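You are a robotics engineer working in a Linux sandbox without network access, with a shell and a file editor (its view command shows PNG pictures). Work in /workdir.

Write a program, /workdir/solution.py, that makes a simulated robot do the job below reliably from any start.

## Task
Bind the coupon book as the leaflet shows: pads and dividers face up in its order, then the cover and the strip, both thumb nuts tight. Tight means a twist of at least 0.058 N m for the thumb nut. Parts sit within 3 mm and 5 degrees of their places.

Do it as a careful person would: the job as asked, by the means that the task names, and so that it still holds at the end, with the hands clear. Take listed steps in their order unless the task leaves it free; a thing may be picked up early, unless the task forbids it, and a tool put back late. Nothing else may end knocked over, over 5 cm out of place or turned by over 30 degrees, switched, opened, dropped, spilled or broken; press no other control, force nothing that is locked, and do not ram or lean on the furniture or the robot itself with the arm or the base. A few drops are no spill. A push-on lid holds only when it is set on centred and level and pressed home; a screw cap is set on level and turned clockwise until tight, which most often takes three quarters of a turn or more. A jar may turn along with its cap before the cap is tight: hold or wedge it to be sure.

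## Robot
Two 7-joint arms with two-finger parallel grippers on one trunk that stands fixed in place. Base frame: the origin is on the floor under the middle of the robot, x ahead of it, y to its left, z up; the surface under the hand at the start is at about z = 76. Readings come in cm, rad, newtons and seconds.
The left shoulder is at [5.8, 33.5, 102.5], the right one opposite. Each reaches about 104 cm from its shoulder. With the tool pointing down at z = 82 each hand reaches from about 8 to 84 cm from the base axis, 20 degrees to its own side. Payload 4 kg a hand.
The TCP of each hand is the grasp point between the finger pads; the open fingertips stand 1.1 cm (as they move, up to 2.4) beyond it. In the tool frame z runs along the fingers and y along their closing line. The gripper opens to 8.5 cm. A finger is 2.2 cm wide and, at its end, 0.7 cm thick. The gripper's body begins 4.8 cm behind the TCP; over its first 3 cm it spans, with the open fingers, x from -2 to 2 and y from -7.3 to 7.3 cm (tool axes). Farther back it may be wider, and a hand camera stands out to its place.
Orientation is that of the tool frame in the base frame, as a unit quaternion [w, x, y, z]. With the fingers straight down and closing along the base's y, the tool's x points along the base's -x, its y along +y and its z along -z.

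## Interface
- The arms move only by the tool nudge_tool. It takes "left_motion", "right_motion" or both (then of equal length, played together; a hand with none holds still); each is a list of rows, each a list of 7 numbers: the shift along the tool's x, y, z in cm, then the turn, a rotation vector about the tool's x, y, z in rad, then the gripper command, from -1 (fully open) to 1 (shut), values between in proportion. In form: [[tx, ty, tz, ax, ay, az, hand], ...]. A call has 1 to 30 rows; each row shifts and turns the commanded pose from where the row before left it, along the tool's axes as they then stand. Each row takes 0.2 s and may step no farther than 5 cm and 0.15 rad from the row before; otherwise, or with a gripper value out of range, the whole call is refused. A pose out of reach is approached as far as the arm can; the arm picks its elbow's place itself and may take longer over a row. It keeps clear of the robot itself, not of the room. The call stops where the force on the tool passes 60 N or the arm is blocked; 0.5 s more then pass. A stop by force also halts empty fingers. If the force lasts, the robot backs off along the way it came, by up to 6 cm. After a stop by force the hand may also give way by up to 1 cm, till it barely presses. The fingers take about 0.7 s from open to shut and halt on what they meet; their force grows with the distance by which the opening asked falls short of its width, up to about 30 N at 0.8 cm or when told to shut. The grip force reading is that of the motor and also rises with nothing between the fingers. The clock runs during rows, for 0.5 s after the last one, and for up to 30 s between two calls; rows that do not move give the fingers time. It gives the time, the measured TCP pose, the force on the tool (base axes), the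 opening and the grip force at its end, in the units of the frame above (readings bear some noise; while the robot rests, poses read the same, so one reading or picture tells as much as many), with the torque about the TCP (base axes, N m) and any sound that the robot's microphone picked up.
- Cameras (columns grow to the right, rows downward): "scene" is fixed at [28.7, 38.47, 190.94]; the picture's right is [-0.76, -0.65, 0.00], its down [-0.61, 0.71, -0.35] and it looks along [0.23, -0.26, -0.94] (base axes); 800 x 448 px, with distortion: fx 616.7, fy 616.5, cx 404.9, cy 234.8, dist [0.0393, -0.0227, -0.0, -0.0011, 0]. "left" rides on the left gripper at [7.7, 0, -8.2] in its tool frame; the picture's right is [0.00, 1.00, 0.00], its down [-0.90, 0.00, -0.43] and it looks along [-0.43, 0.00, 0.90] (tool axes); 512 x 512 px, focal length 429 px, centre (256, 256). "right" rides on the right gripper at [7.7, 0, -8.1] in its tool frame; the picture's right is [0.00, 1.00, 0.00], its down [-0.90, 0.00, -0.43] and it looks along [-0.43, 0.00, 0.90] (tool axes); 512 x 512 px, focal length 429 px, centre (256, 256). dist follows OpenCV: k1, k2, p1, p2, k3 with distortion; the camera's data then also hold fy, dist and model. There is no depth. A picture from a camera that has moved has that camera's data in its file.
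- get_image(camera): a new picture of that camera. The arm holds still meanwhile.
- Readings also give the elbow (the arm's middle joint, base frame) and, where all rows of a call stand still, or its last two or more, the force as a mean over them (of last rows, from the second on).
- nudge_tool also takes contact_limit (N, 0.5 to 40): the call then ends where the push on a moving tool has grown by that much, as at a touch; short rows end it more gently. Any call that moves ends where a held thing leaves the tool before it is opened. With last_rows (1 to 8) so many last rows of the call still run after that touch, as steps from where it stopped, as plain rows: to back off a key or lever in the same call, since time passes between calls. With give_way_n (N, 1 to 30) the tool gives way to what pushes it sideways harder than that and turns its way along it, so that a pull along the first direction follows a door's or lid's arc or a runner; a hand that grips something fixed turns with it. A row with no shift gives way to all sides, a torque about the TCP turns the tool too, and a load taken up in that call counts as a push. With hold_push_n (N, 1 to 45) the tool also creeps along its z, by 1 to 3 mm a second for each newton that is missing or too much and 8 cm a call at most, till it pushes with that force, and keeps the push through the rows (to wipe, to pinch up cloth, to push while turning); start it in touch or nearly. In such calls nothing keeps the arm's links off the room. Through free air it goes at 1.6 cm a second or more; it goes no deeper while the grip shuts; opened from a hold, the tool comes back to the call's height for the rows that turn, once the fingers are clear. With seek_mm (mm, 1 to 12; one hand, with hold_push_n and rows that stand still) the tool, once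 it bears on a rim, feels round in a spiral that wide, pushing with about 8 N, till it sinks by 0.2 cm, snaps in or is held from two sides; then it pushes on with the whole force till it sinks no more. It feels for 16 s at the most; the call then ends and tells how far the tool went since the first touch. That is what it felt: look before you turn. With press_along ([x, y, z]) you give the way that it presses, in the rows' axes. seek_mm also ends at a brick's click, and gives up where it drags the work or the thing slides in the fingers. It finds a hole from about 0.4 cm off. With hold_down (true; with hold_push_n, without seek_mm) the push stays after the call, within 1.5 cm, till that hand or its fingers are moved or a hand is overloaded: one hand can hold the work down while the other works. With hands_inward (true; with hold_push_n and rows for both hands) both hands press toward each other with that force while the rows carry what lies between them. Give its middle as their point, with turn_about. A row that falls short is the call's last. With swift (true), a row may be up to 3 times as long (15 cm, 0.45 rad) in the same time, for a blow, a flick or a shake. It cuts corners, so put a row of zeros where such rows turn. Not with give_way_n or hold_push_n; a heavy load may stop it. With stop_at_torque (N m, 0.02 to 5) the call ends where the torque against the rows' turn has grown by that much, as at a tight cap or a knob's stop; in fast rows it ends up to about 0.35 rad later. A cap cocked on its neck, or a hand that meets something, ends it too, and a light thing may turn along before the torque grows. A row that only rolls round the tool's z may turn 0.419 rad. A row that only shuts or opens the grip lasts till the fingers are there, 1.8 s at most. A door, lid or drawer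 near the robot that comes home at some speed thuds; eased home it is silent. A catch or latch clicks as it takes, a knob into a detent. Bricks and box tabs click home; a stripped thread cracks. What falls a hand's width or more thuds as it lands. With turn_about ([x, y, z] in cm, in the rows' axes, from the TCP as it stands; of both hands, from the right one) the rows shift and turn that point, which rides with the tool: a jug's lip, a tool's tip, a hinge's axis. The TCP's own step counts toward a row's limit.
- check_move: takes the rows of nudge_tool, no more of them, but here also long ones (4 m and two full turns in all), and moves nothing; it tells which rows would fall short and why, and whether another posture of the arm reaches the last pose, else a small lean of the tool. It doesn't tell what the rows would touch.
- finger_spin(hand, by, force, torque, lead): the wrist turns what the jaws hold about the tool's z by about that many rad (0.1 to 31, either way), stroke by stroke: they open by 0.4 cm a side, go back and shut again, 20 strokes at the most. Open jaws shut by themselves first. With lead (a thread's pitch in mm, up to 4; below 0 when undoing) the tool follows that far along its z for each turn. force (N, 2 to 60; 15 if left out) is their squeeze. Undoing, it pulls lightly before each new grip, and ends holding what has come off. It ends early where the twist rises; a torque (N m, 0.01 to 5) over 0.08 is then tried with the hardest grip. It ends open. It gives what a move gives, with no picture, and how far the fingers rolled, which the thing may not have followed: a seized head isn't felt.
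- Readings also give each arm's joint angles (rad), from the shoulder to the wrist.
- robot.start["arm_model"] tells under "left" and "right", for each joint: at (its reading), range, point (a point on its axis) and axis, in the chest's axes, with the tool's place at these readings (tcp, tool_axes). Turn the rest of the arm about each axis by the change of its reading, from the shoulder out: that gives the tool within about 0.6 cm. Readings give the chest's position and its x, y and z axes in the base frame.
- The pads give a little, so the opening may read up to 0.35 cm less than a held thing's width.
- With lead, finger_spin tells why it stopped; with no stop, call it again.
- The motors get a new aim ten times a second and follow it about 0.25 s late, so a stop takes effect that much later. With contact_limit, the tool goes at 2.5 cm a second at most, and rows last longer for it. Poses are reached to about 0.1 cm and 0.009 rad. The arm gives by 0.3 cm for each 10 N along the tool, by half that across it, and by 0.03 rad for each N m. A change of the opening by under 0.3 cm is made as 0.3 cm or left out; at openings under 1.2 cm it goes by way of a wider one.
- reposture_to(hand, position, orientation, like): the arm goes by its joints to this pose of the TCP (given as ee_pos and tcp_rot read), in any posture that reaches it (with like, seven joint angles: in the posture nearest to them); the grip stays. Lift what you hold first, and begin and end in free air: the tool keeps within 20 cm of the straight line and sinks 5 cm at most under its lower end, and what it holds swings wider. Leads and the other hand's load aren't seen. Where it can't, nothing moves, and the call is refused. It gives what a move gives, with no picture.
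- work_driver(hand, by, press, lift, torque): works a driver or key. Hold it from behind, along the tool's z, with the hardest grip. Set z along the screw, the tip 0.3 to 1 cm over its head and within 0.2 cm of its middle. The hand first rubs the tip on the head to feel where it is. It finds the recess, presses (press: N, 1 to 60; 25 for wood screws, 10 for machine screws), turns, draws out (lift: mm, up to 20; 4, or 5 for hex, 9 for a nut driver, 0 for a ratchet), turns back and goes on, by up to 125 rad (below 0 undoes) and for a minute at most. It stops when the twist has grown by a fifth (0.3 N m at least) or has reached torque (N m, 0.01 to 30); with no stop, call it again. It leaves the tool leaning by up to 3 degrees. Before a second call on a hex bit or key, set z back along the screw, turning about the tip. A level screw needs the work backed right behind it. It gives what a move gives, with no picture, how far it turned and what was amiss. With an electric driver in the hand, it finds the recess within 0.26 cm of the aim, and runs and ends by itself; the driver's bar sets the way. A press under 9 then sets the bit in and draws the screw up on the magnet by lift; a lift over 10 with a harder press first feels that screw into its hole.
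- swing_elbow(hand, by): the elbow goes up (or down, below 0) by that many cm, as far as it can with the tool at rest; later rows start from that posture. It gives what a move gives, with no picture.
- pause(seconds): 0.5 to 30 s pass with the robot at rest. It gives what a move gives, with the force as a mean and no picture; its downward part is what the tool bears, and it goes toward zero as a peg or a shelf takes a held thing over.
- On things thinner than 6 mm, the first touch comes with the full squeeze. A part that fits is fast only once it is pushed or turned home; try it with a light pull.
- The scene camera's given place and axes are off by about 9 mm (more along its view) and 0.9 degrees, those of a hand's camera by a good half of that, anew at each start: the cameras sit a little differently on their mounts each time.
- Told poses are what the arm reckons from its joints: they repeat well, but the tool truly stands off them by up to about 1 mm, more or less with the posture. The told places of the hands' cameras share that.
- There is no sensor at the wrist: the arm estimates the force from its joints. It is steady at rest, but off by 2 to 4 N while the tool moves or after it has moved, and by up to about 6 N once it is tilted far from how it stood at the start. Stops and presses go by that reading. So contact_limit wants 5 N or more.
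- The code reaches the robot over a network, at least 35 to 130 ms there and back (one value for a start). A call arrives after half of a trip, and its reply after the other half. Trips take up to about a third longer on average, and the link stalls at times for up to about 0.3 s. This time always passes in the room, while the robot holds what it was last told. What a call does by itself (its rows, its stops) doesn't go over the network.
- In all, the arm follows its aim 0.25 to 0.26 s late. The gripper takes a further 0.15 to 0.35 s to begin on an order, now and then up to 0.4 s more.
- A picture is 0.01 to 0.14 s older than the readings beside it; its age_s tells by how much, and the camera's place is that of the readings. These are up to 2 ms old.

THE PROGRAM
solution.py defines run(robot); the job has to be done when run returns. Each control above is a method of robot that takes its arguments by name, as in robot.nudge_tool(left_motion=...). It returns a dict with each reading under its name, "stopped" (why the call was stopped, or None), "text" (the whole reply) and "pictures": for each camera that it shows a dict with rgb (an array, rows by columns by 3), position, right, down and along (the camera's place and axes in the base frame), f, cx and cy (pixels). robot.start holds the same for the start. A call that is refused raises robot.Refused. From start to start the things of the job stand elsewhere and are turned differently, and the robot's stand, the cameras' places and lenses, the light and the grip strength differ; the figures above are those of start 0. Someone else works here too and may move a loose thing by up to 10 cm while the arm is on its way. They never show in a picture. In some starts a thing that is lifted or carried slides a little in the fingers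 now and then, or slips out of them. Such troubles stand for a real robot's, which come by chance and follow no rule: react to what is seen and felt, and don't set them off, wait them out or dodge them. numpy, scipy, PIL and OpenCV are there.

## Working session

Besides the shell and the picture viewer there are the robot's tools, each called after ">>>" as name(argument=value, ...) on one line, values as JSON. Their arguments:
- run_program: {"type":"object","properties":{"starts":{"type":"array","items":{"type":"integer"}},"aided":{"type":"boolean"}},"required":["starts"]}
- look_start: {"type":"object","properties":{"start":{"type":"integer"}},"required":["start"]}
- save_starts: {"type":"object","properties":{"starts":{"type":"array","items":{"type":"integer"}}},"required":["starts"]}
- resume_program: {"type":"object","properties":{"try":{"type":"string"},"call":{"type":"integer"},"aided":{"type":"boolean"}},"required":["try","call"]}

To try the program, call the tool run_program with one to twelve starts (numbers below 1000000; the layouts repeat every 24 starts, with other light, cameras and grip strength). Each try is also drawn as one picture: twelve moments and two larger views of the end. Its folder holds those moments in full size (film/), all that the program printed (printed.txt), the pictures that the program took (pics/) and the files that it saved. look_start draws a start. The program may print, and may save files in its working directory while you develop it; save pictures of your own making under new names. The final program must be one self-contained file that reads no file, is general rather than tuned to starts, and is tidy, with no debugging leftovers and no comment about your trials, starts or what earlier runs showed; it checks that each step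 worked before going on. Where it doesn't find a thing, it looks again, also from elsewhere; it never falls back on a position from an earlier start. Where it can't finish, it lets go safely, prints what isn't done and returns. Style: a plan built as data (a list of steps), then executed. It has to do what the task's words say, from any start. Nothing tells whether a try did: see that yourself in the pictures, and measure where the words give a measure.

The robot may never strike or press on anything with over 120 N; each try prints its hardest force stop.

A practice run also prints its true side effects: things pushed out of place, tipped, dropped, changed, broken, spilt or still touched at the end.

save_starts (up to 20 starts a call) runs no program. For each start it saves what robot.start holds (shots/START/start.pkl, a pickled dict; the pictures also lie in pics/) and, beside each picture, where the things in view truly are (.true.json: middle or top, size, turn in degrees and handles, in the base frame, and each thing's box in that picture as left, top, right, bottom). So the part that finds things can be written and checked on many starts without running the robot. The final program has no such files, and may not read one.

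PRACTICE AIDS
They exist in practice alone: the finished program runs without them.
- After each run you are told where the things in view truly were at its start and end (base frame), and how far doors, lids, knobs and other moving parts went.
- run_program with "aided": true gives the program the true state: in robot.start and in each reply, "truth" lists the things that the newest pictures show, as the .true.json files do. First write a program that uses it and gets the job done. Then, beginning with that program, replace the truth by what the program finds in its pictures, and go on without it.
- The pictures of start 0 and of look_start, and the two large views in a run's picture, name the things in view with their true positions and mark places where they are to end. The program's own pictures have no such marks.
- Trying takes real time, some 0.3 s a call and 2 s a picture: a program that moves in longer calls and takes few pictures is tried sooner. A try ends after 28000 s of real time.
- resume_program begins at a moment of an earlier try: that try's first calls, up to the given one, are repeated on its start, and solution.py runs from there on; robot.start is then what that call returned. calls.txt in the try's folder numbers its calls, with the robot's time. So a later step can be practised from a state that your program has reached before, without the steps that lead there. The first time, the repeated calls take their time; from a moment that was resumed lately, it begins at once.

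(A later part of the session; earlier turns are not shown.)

View /workdir/tmp/a.png

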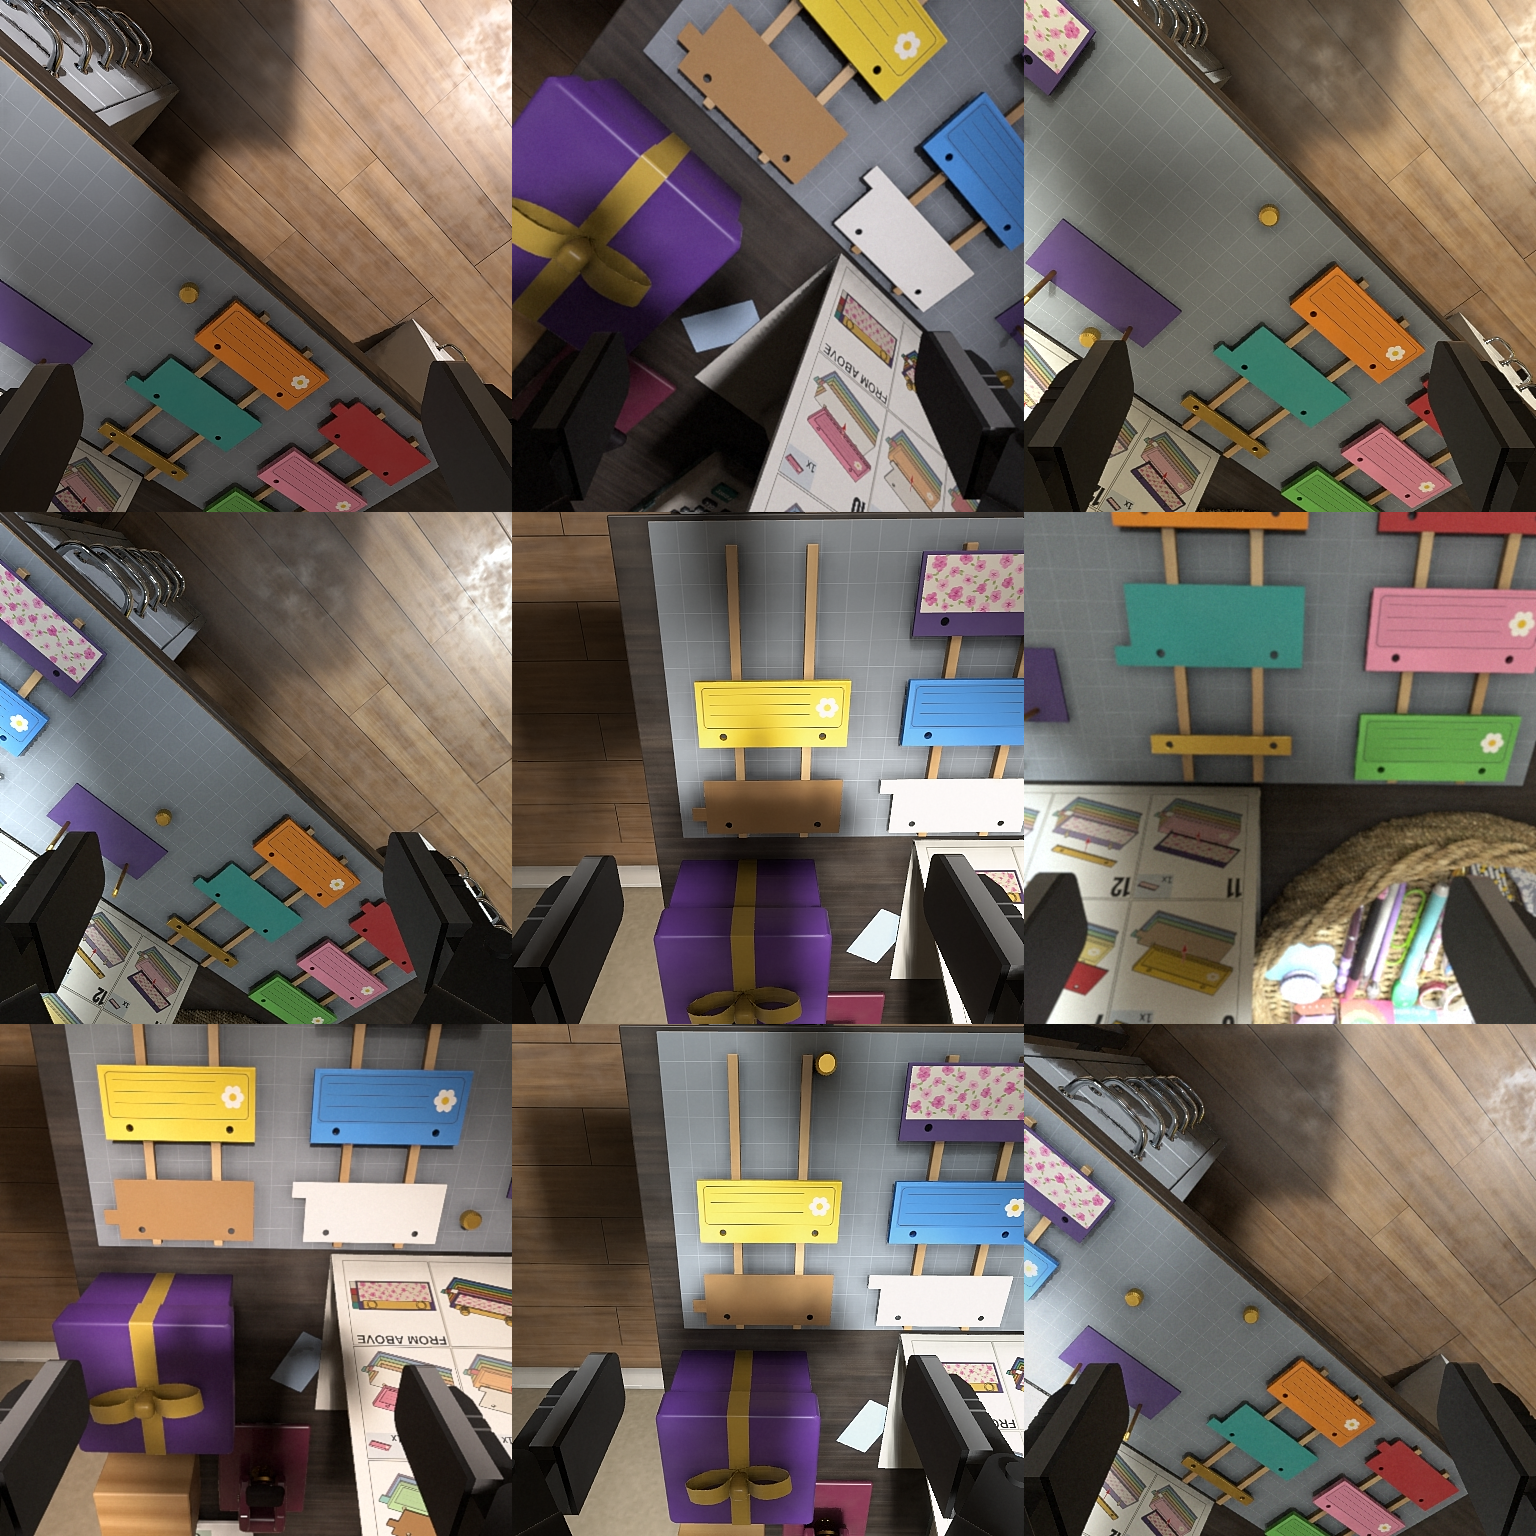

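>>> look_start(start=8)

```text
time_s: 0.0
left_ee_pos: [43.11, 62.98, 101.71]
left_tcp_rot: [0.0, 0.0, 1.0, 0.0]
left_wrist_force: [0.0, 0.0, 0.0]
left_moment: [0.0, 0.0, 0.0]
left_width: 8.53
left_grip_force: 0.1
left_joint angles: [-0.529, 0.424, 0.237, 1.417, -0.101, 1.311, -2.372]
left_elbow: [20.79, 42.3, 140.79]
right_ee_pos: [37.13, 6.3, 101.99]
right_tcp_rot: [0.0, 0.001, 1.0, 0.001]
right_wrist_force: [0.0, 0.0, 0.0]
right_moment: [0.0, 0.0, 0.0]
right_width: 8.53
right_grip_force: 0.0
right_joint angles: [0.908, 0.48, 0.017, 1.312, -0.01, 1.349, 2.25]
right_elbow: [18.4, -18.0, 139.79]
chest position: [-0.01, -0.01, 102.49]
chest axes: [[1.0, -0.0002, 0.0], [0.0002, 1.0, 0.0], [0.0, 0.0, 1.0]]
pictures: runs/003_start8/pics/000_scene.png, runs/003_start8/pics/000_right.png, runs/003_start8/pics/000_left.png
```

View /workdir/runs/003_start8/pics/000_scene.png

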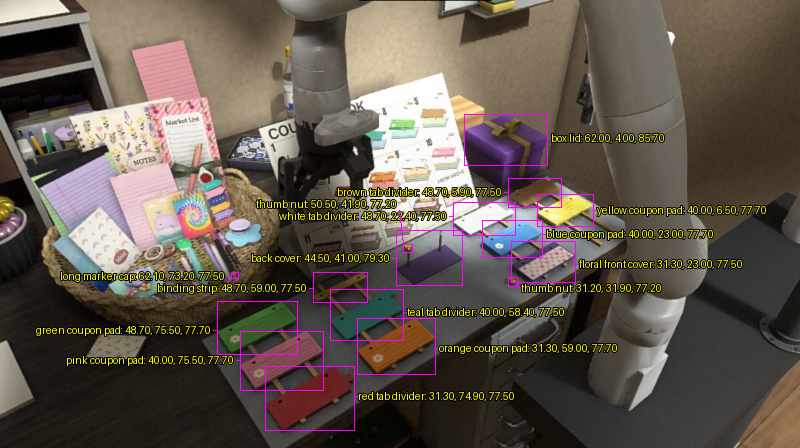

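```bash
cd /workdir; cat > lib0.py <<'E'
import numpy as np, cv2, pickle, time
from scipy.spatial.transform import Rotation as Rot
np.set_printoptions(precision=3,suppress=True,linewidth=200)
def q2R(q): return Rot.from_quat([q[1],q[2],q[3],q[0]]).as_matrix()
class X:
    def __init__(s,robot):
        s.r=robot; s.last=robot.start; s.grip={'left':-1,'right':-1}; s.log=[]; s.n=0
    def pose(s,h): return np.array(s.last[h+'_ee_pos']),q2R(s.last[h+'_tcp_rot'])
    def rows(s,h,p,R,grip=None,step=4.0,ang=0.14):
        p0,R0=s.pose(h); rv=Rot.from_matrix(R0.T@R).as_rotvec()
        n=int(max(1,np.ceil(np.linalg.norm(p-p0)/step),np.ceil(np.linalg.norm(rv)/ang)))
        g=s.grip[h] if grip is None else grip
        s.grip[h]=g
        out=[];Rc=R0
        for i in range(n):
            out.append([*map(float,Rc.T@(p-p0)/n),*map(float,rv/n),float(g)]); Rc=Rc@Rot.from_rotvec(rv/n).as_matrix()
        return out
    def move(s,h,p,R,grip=None,step=4.0,still=0,**k):
        p=np.array(p,float)
        rows=s.rows(h,p,R,grip,step)+[[0]*6+[float(s.grip[h])]]*still
        t=time.time()
        for i in range(0,len(rows),30):
            s.last=s.r.nudge_tool(**{h+'_motion':rows[i:i+30]},**k)
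            if s.last['stopped']: break
        q,Q=s.pose(h)
        print('move',h,p,'err',q-p,'rot',np.degrees(Rot.from_matrix(Q@R.T).as_rotvec()),'F',s.last[h+'_wrist_force'],'w',s.last[h+'_width'],s.last[h+'_grip_force'],'stop',s.last['stopped'],list(s.last.get('pictures',{})),'t',s.last['time_s'])
        return s.last
    def pic(s,h,tag=''):
        r=s.r.get_image(camera=h)
        s.log.append((tag,h,r,s.last)); pickle.dump(s.log,open('log.pkl','wb'))
        return r
def frame(yaw_deg):
    a=np.radians(yaw_deg); return np.array([[np.cos(a),-np.sin(a),0],[np.sin(a),np.cos(a),0],[0,0,1]])
def tool(B,az,tilt=0,roll=0):
    """camera side (tool x) toward azimuth az in the board frame; tilt leans the wrist toward the camera side"""
    R=frame(az)@np.diag([1,-1,-1.])
    return B@R@Rot.from_euler('y',-tilt,degrees=True).as_matrix()@Rot.from_euler('x',roll,degrees=True).as_matrix()
E
cat lib0.py > solution.py; cat >> solution.py <<'E'
def run(robot):
    x=X(robot)
    print(robot.start.keys())
    T={t['name']:t for t in robot.start['truth']}
    o=np.array(T['binding strip']['centre']); o[2]=0; B=frame(T['binding strip']['yaw'])
    W=lambda u,v,z: o+B@np.array([u,v,z])
    h='left'
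    x.move(h,W(18,-14,100),tool(B,-90))
    r=x.pic(h); print(r.keys()); print(r['text']); print(x.last['text'])
    x.move(h,W(18,-14,100),tool(B,-90,35)); x.pic(h)
    x.move(h,W(18,-18,100),tool(B,-90,50)); x.pic(h)
    x.move(h,W(18,-4,88),tool(B,-90)); x.pic(h)
    x.move(h,W(18,-4,85),tool(B,-90)); x.pic(h)
    x.move(h,W(18,-6,86),tool(B,0)); x.pic(h)
    x.move(h,W(27.1,-17.5,86),tool(B,0)); x.pic(h)
    x.move(h,W(27.1,-17.5,80),tool(B,0)); x.pic(h)
    x.move(h,W(36,-8.7,86),tool(B,0)); x.pic(h)
    x.move(h,W(36,-8.7,81),tool(B,0),grip=-0.5); x.pic(h)
    print(robot.check_move(left_motion=[[0,-60,0,0,0,0,0]])['text'])
    print(robot.check_move(left_motion=[[0,-60,0,0,0,0,0]]).keys())
    for g in (-0.75,-.5,-.25,0,.25,.5,.75,1):
        x.move(h,W(36,-8.7,86),tool(B,0),grip=g,still=3)
        if g in (0,1): x.pic(h)
E
```

```text
(no output)
```

>>> run_program(starts=[8], aided=true)

```text
start 8: the program ran to its end; ended at 25 s after 32 calls; force stops 0; side effects: none; picture: runs/004_start8/film.png
truly, at the start (base frame, cm): blue coupon pad middle [40.0, 23.0, 77.7], turned -90.0 degrees; teal tab divider middle [40.0, 58.4, 77.5], turned -90.0 degrees; green coupon pad middle [48.7, 75.5, 77.7], turned -90.0 degrees; brown tab divider middle [48.7, 5.9, 77.5], turned -90.0 degrees; yellow coupon pad middle [40.0, 6.5, 77.7], turned -90.0 degrees; red tab divider middle [31.3, 74.9, 77.5], turned -90.0 degrees; orange coupon pad middle [31.3, 59.0, 77.7], turned -90.0 degrees; white tab divider middle [48.7, 22.4, 77.5], turned -90.0 degrees; pink coupon pad middle [40.0, 75.5, 77.7], turned -90.0 degrees; floral front cover middle [31.3, 23.0, 77.5], turned -90.0 degrees; binding strip middle [48.7, 59.0, 77.5], turned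 -90.0 degrees; thumb nut middle [31.2, 31.9, 77.2], turned -76.0 degrees; thumb nut middle [50.5, 41.9, 77.2], turned 140.0 degrees; box lid middle [62.0, 4.0, 85.7], turned -90.0 degrees; long marker cap middle [62.1, 73.2, 77.5], turned 83.0 degrees; back cover middle [44.5, 41.0, 79.3], turned -90.0 degrees
truly, at the end (base frame, cm): blue coupon pad middle [40.0, 23.0, 77.7], turned -90.0 degrees; teal tab divider middle [40.0, 58.4, 77.5], turned -90.0 degrees; green coupon pad middle [48.7, 75.5, 77.7], turned -90.0 degrees; brown tab divider middle [48.7, 5.9, 77.5], turned -90.0 degrees; yellow coupon pad middle [40.0, 6.5, 77.7], turned -90.0 degrees; red tab divider middle [31.3, 74.9, 77.5], turned -90.0 degrees; orange coupon pad middle [31.3, 59.0, 77.7], turned -90.0 degrees; white tab divider middle [48.7, 22.4, 77.5], turned -90.0 degrees; pink coupon pad middle [40.0, 75.5, 77.7], turned -90.0 degrees; floral front cover middle [31.3, 23.0, 77.5], turned -90.0 degrees; binding strip middle [48.7, 59.0, 77.5], turned -90.0 degrees; thumb nut middle [31.2, 31.9, 77.2], turned -76.0 degrees; thumb nut middle [50.5, 41.9, 77.2], turned 140.0 degrees; back cover middle [44.5, 41.0, 79.3], turned -90.0 degrees; grey work board middle [39.5, 41.0, 76.7], turned -90.0 degrees; book leaflet middle [62.6, 40.9, 89.3], turned -90.0 degrees
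9]
chest axes: [[1.0, 0.0, 0.0], [0.0, 1.0, 0.0], [0.0, 0.0, 1.0]]
move left [ 34.7  41.  100. ] err [ 0.   -0.03 -0.02] rot [-0.328 -0.022 -0.103] F [-0.9, 0.4, -1.5] w 8.53 0.0 stop None [] t 3.6
move left [ 30.7  41.  100. ] err [3.03 0.07 0.04] rot [-0.159 11.355 -0.201] F [-0.9, 0.8, -1.4] w 8.53 0.1 stop None [] t 4.6
move left [44.7 41.  88. ] err [ 0.05  0.04 -0.05] rot [0.229 0.229 0.344] F [-1.4, 0.4, 0.5] w 8.53 0.0 stop None [] t 6.5
move left [44.7 41.  85. ] err [-0.04 -0.03  0.07] rot [-0.229 -0.115 -0.115] F [-0.6, 0.5, 0.0] w 8.53 0.0 stop None [] t 7.4
move left [42.7 41.  86. ] err [ 0.71 -0.06 -0.3 ] rot [  0.246  -0.246 -30.922] F [0.9, -1.3, -1.2] w 8.53 0.0 stop None [] t 9.9
move left [31.2 31.9 86. ] err [12.2   9.06 -0.29] rot [  0.082  -0.246 -30.922] F [1.0, -1.2, -1.1] w 8.53 0.0 stop None [] t 10.9
move left [31.2 31.9 80. ] err [12.2   9.06  5.7 ] rot [  0.082  -0.246 -30.922] F [1.0, -1.3, -1.1] w 8.53 0.0 stop None [] t 11.8
move left [40. 23. 86.] err [ 3.4  17.96 -0.3 ] rot [  0.246  -0.246 -30.922] F [0.9, -1.2, -1.2] w 8.53 0.0 stop None [] t 12.7
move left [40. 23. 81.] err [ 3.4  17.96  4.7 ] rot [  0.246  -0.246 -30.922] F [0.9, -1.2, -1.1] w 6.43 0.0 stop None [] t 14.0
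left hand would fall short: row 1 (row 1: the arm would meet the other arm; short by 60.0 cm and 0.0 rad; no clear posture reaches the last pose from here)
dict_keys(['stopped', 'text', 'left hand would fall short', 'truth', 'pictures'])
move left [40. 23. 86.] err [ 3.4  17.96 -0.3 ] rot [  0.246  -0.246 -30.922] F [0.9, -1.1, -1.1] w 7.44 0.1 stop None [] t 15.5
move left [40. 23. 86.] err [ 3.4  17.96 -0.3 ] rot [  0.246  -0.246 -30.922] F [0.9, -1.1, -1.2] w 6.43 0.1 stop None [] t 16.8
move left [40. 23. 86.] err [ 3.4  17.96 -0.3 ] rot [  0.246  -0.246 -30.922] F [1.0, -1.1, -1.0] w 5.32 0.0 stop None [] t 18.1
move left [40. 23. 86.] err [ 3.4  17.96 -0.3 ] rot [  0.246  -0.246 -30.922] F [1.0, -1.1, -1.0] w 4.24 0.0 stop None [] t 19.4
move left [40. 23. 86.] err [ 3.4  17.96 -0.3 ] rot [  0.246  -0.246 -30.922] F [1.1, -1.1, -1.0] w 3.25 0.1 stop None [] t 20.7
move left [40. 23. 86.] err [ 3.4  17.96 -0.3 ] rot [  0.082  -0.246 -30.922] F [1.0, -1.0, -0.9] w 2.12 0.0 stop None [] t 22.0
move left [40. 23. 86.] err [ 3.4  17.96 -0.3 ] rot [  0.082  -0.246 -30.922] F [0.9, -1.2, -0.9] w 1.04 0.0 stop None [] t 23.3
move left [40. 23. 86.] err [ 3.4  17.96 -0.3 ] rot [  0.246  -0.246 -30.922] F [0.7, -1.3, -1.0] w 0.0 26.4 stop None [] t 24.5
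```

```bash
cd /workdir; ls -R runs/004_start8 | head -70; head -60 runs/004_start8/printed.txt; cat runs/004_start8/calls.txt | cut -c1-250
```

```text
runs/004_start8:
calls.txt
film
film.png
log.pkl
pics
printed.txt
solution.py

runs/004_start8/film:
00_0s.png
01_0s.png
02_6s.png
03_6s.png
04_12s.png
05_12s.png
06_18s.png
07_18s.png
08_23s.png
09_23s.png
10_25s.png
11_25s.png

runs/004_start8/pics:
000_left.json
000_left.png
000_right.json
000_right.png
000_scene.json
000_scene.png
002_left.json
002_left.png
004_left.json
004_left.png
006_left.json
006_left.png
009_left.json
009_left.png
011_left.json
011_left.png
013_left.json
013_left.png
015_left.json
015_left.png
018_left.json
018_left.png
020_left.json
020_left.png
022_left.json
022_left.png
030_left.json
030_left.png
036_left.json
036_left.png
dict_keys(['stopped', 'text', 'time_s', 'left_ee_pos', 'left_tcp_rot', 'left_wrist_force', 'left_moment', 'left_width', 'left_grip_force', 'left_joint angles', 'left_elbow', 'right_ee_pos', 'right_tcp_rot', 'right_wrist_force', 'right_moment', 'right_width', 'right_grip_force', 'right_joint angles', 'right_elbow', 'chest position', 'chest axes', 'truth', 'pictures', 'arm_model'])
move left [ 34.7  41.  100. ] err [-0.05  0.   -0.02] rot [ 0.115 -0.115 -0.   ] F [-1.3, 1.5, 0.3] w 8.53 0.0 stop None [] t 1.9
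dict_keys(['stopped', 'text', 'taken', 'truth', 'pictures'])
taken
time_s: 1.9
left_ee_pos: [34.65, 41.0, 99.98]
left_tcp_rot: [0.001, 0.0, 1.0, 0.001]
left_wrist_force: [-1.3, 1.5, 0.3]
left_moment: [-0.23, -0.14, 0.04]
left_width: 8.53
left_grip_force: 0.0
left_joint angles: [-0.164, 0.03, 0.115, 1.99, -0.002, 1.121, -2.862]
left_elbow: [7.2, 33.71, 144.51]
right_ee_pos: [37.13, 6.29, 101.97]
right_tcp_rot: [0.0, 0.001, 1.0, 0.001]
right_wrist_force: [0.0, 0.7, 0.4]
right_moment: [-0.19, 0.02, -0.03]
right_width: 8.53
right_grip_force: 0.1
right_joint angles: [0.908, 0.48, 0.017, 1.312, -0.01, 1.349, 2.25]
right_elbow: [18.4, -18.0, 139.79]
left joints allow a turn about the tool's z of: [5.934, -0.175]
chest position: [-0.01, -0.01, 102.49]
chest axes: [[1.0, 0.0, 0.0], [0.0, 1.0, 0.0], [0.0, 0.0, 1.0]]
move left [ 34.7  41.  100. ] err [ 0.   -0.03 -0.02] rot [-0.328 -0.022 -0.103] F [-0.9, 0.4, -1.5] w 8.53 0.0 stop None [] t 3.6
move left [ 30.7  41.  100. ] err [3.03 0.07 0.04] rot [-0.159 11.355 -0.201] F [-0.9, 0.8, -1.4] w 8.53 0.1 stop None [] t 4.6
move left [44.7 41.  88. ] err [ 0.05  0.04 -0.05] rot [0.229 0.229 0.344] F [-1.4, 0.4, 0.5] w 8.53 0.0 stop None [] t 6.5
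move left [44.7 41.  85. ] err [-0.04 -0.03  0.07] rot [-0.229 -0.115 -0.115] F [-0.6, 0.5, 0.0] w 8.53 0.0 stop None [] t 7.4
move left [42.7 41.  86. ] err [ 0.71 -0.06 -0.3 ] rot [  0.246  -0.246 -30.922] F [0.9, -1.3, -1.2] w 8.53 0.0 stop None [] t 9.9
move left [31.2 31.9 86. ] err [12.2   9.06 -0.29] rot [  0.082  -0.246 -30.922] F [1.0, -1.2, -1.1] w 8.53 0.0 stop None [] t 10.9
move left [31.2 31.9 80. ] err [12.2   9.06  5.7 ] rot [  0.082  -0.246 -30.922] F [1.0, -1.3, -1.1] w 8.53 0.0 stop None [] t 11.8
move left [40. 23. 86.] err [ 3.4  17.96 -0.3 ] rot [  0.246  -0.246 -30.922] F [0.9, -1.2, -1.2] w 8.53 0.0 stop None [] t 12.7
move left [40. 23. 81.] err [ 3.4  17.96  4.7 ] rot [  0.246  -0.246 -30.922] F [0.9, -1.2, -1.1] w 6.43 0.0 stop None [] t 14.0
left hand would fall short: row 1 (row 1: the arm would meet the other arm; short by 60.0 cm and 0.0 rad; no clear posture reaches the last pose from here)
dict_keys(['stopped', 'text', 'left hand would fall short', 'truth', 'pictures'])
move left [40. 23. 86.] err [ 3.4  17.96 -0.3 ] rot [  0.246  -0.246 -30.922] F [0.9, -1.1, -1.1] w 7.44 0.1 stop None [] t 15.5
move left [40. 23. 86.] err [ 3.4  17.96 -0.3 ] rot [  0.246  -0.246 -30.922] F [0.9, -1.1, -1.2] w 6.43 0.1 stop None [] t 16.8
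move left [40. 23. 86.] err [ 3.4  17.96 -0.3 ] rot [  0.246  -0.246 -30.922] F [1.0, -1.1, -1.0] w 5.32 0.0 stop None [] t 18.1
move left [40. 23. 86.] err [ 3.4  17.96 -0.3 ] rot [  0.246  -0.246 -30.922] F [1.0, -1.1, -1.0] w 4.24 0.0 stop None [] t 19.4
move left [40. 23. 86.] err [ 3.4  17.96 -0.3 ] rot [  0.246  -0.246 -30.922] F [1.1, -1.1, -1.0] w 3.25 0.1 stop None [] t 20.7
move left [40. 23. 86.] err [ 3.4  17.96 -0.3 ] rot [  0.082  -0.246 -30.922] F [1.0, -1.0, -0.9] w 2.12 0.0 stop None [] t 22.0
move left [40. 23. 86.] err [ 3.4  17.96 -0.3 ] rot [  0.082  -0.246 -30.922] F [0.9, -1.2, -0.9] w 1.04 0.0 stop None [] t 23.3
move left [40. 23. 86.] err [ 3.4  17.96 -0.3 ] rot [  0.246  -0.246 -30.922] F [0.7, -1.3, -1.0] w 0.0 26.4 stop None [] t 24.5
1 1.9 s nudge_tool
2 2.0 s get_image
3 3.6 s nudge_tool
4 3.6 s get_image
5 4.6 s nudge_tool
6 4.7 s get_image
7 6.5 s nudge_tool
8 6.5 s get_image
9 7.4 s nudge_tool
10 7.5 s get_image
11 9.9 s nudge_tool
12 10.2 s get_image
13 10.9 s nudge_tool
14 11.0 s get_image
15 11.8 s nudge_tool
16 11.9 s get_image
17 12.7 s nudge_tool
18 12.8 s get_image
19 14.0 s nudge_tool
20 14.1 s get_image
21 14.2 s check_move
22 14.3 s check_move
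23 15.5 s nudge_tool
24 16.8 s nudge_tool
25 18.1 s nudge_tool
26 19.4 s nudge_tool
27 19.4 s get_image
28 20.7 s nudge_tool
29 22.0 s nudge_tool
30 23.3 s nudge_tool
31 24.5 s nudge_tool
32 24.6 s get_image
```

View /workdir/runs/004_start8/film.png

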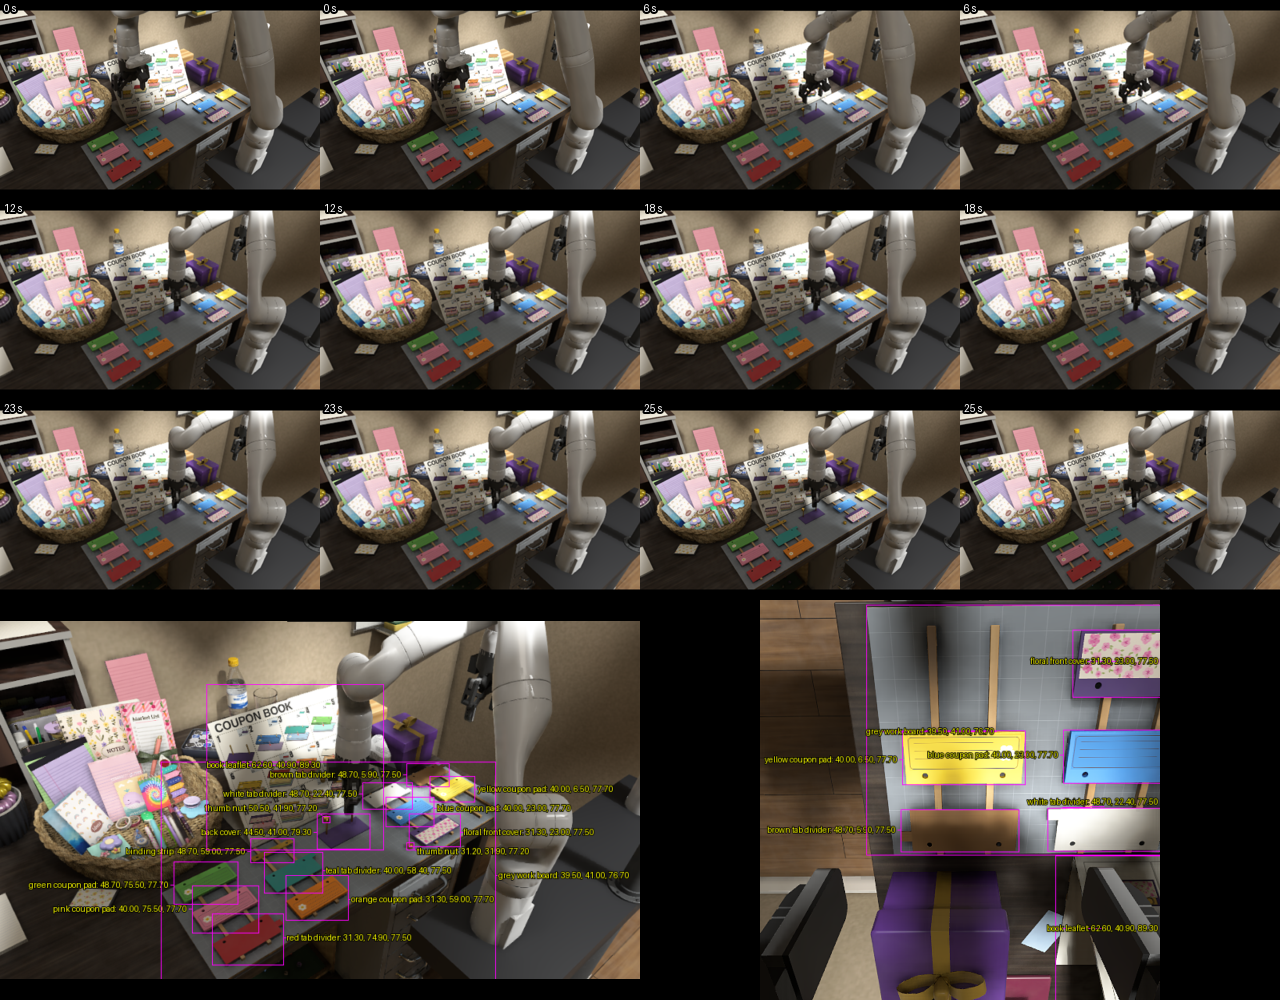

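```bash
cd /workdir; cat > mm.py <<'E'
import sys,cv2,numpy as np
# usage: mm.py cols scale files...
c=int(sys.argv[1]); s=float(sys.argv[2]); fs=sys.argv[3:]
ims=[cv2.imread(f) for f in fs]
ims=[cv2.resize(i,None,fx=s,fy=s,interpolation=cv2.INTER_CUBIC if s>1 else cv2.INTER_AREA) for i in ims]
H=max(i.shape[0] for i in ims);Wd=max(i.shape[1] for i in ims)
out=np.zeros((H*((len(ims)+c-1)//c),Wd*c,3),np.uint8)
for k,(i,f) in enumerate(zip(ims,fs)):
    i=i.copy(); cv2.putText(i,f.split('/')[-1][:-4],(3,14),0,.5,(0,255,0),1)
    out[k//c*H:k//c*H+i.shape[0],k%c*Wd:k%c*Wd+i.shape[1]]=i
cv2.imwrite('/workdir/tmp/a.png',out)
E
P=runs/004_start8/pics; python3 mm.py 2 1.6 $P/004_left.png $P/006_left.png $P/011_left.png $P/036_left.png
```

```text
(no output)
```

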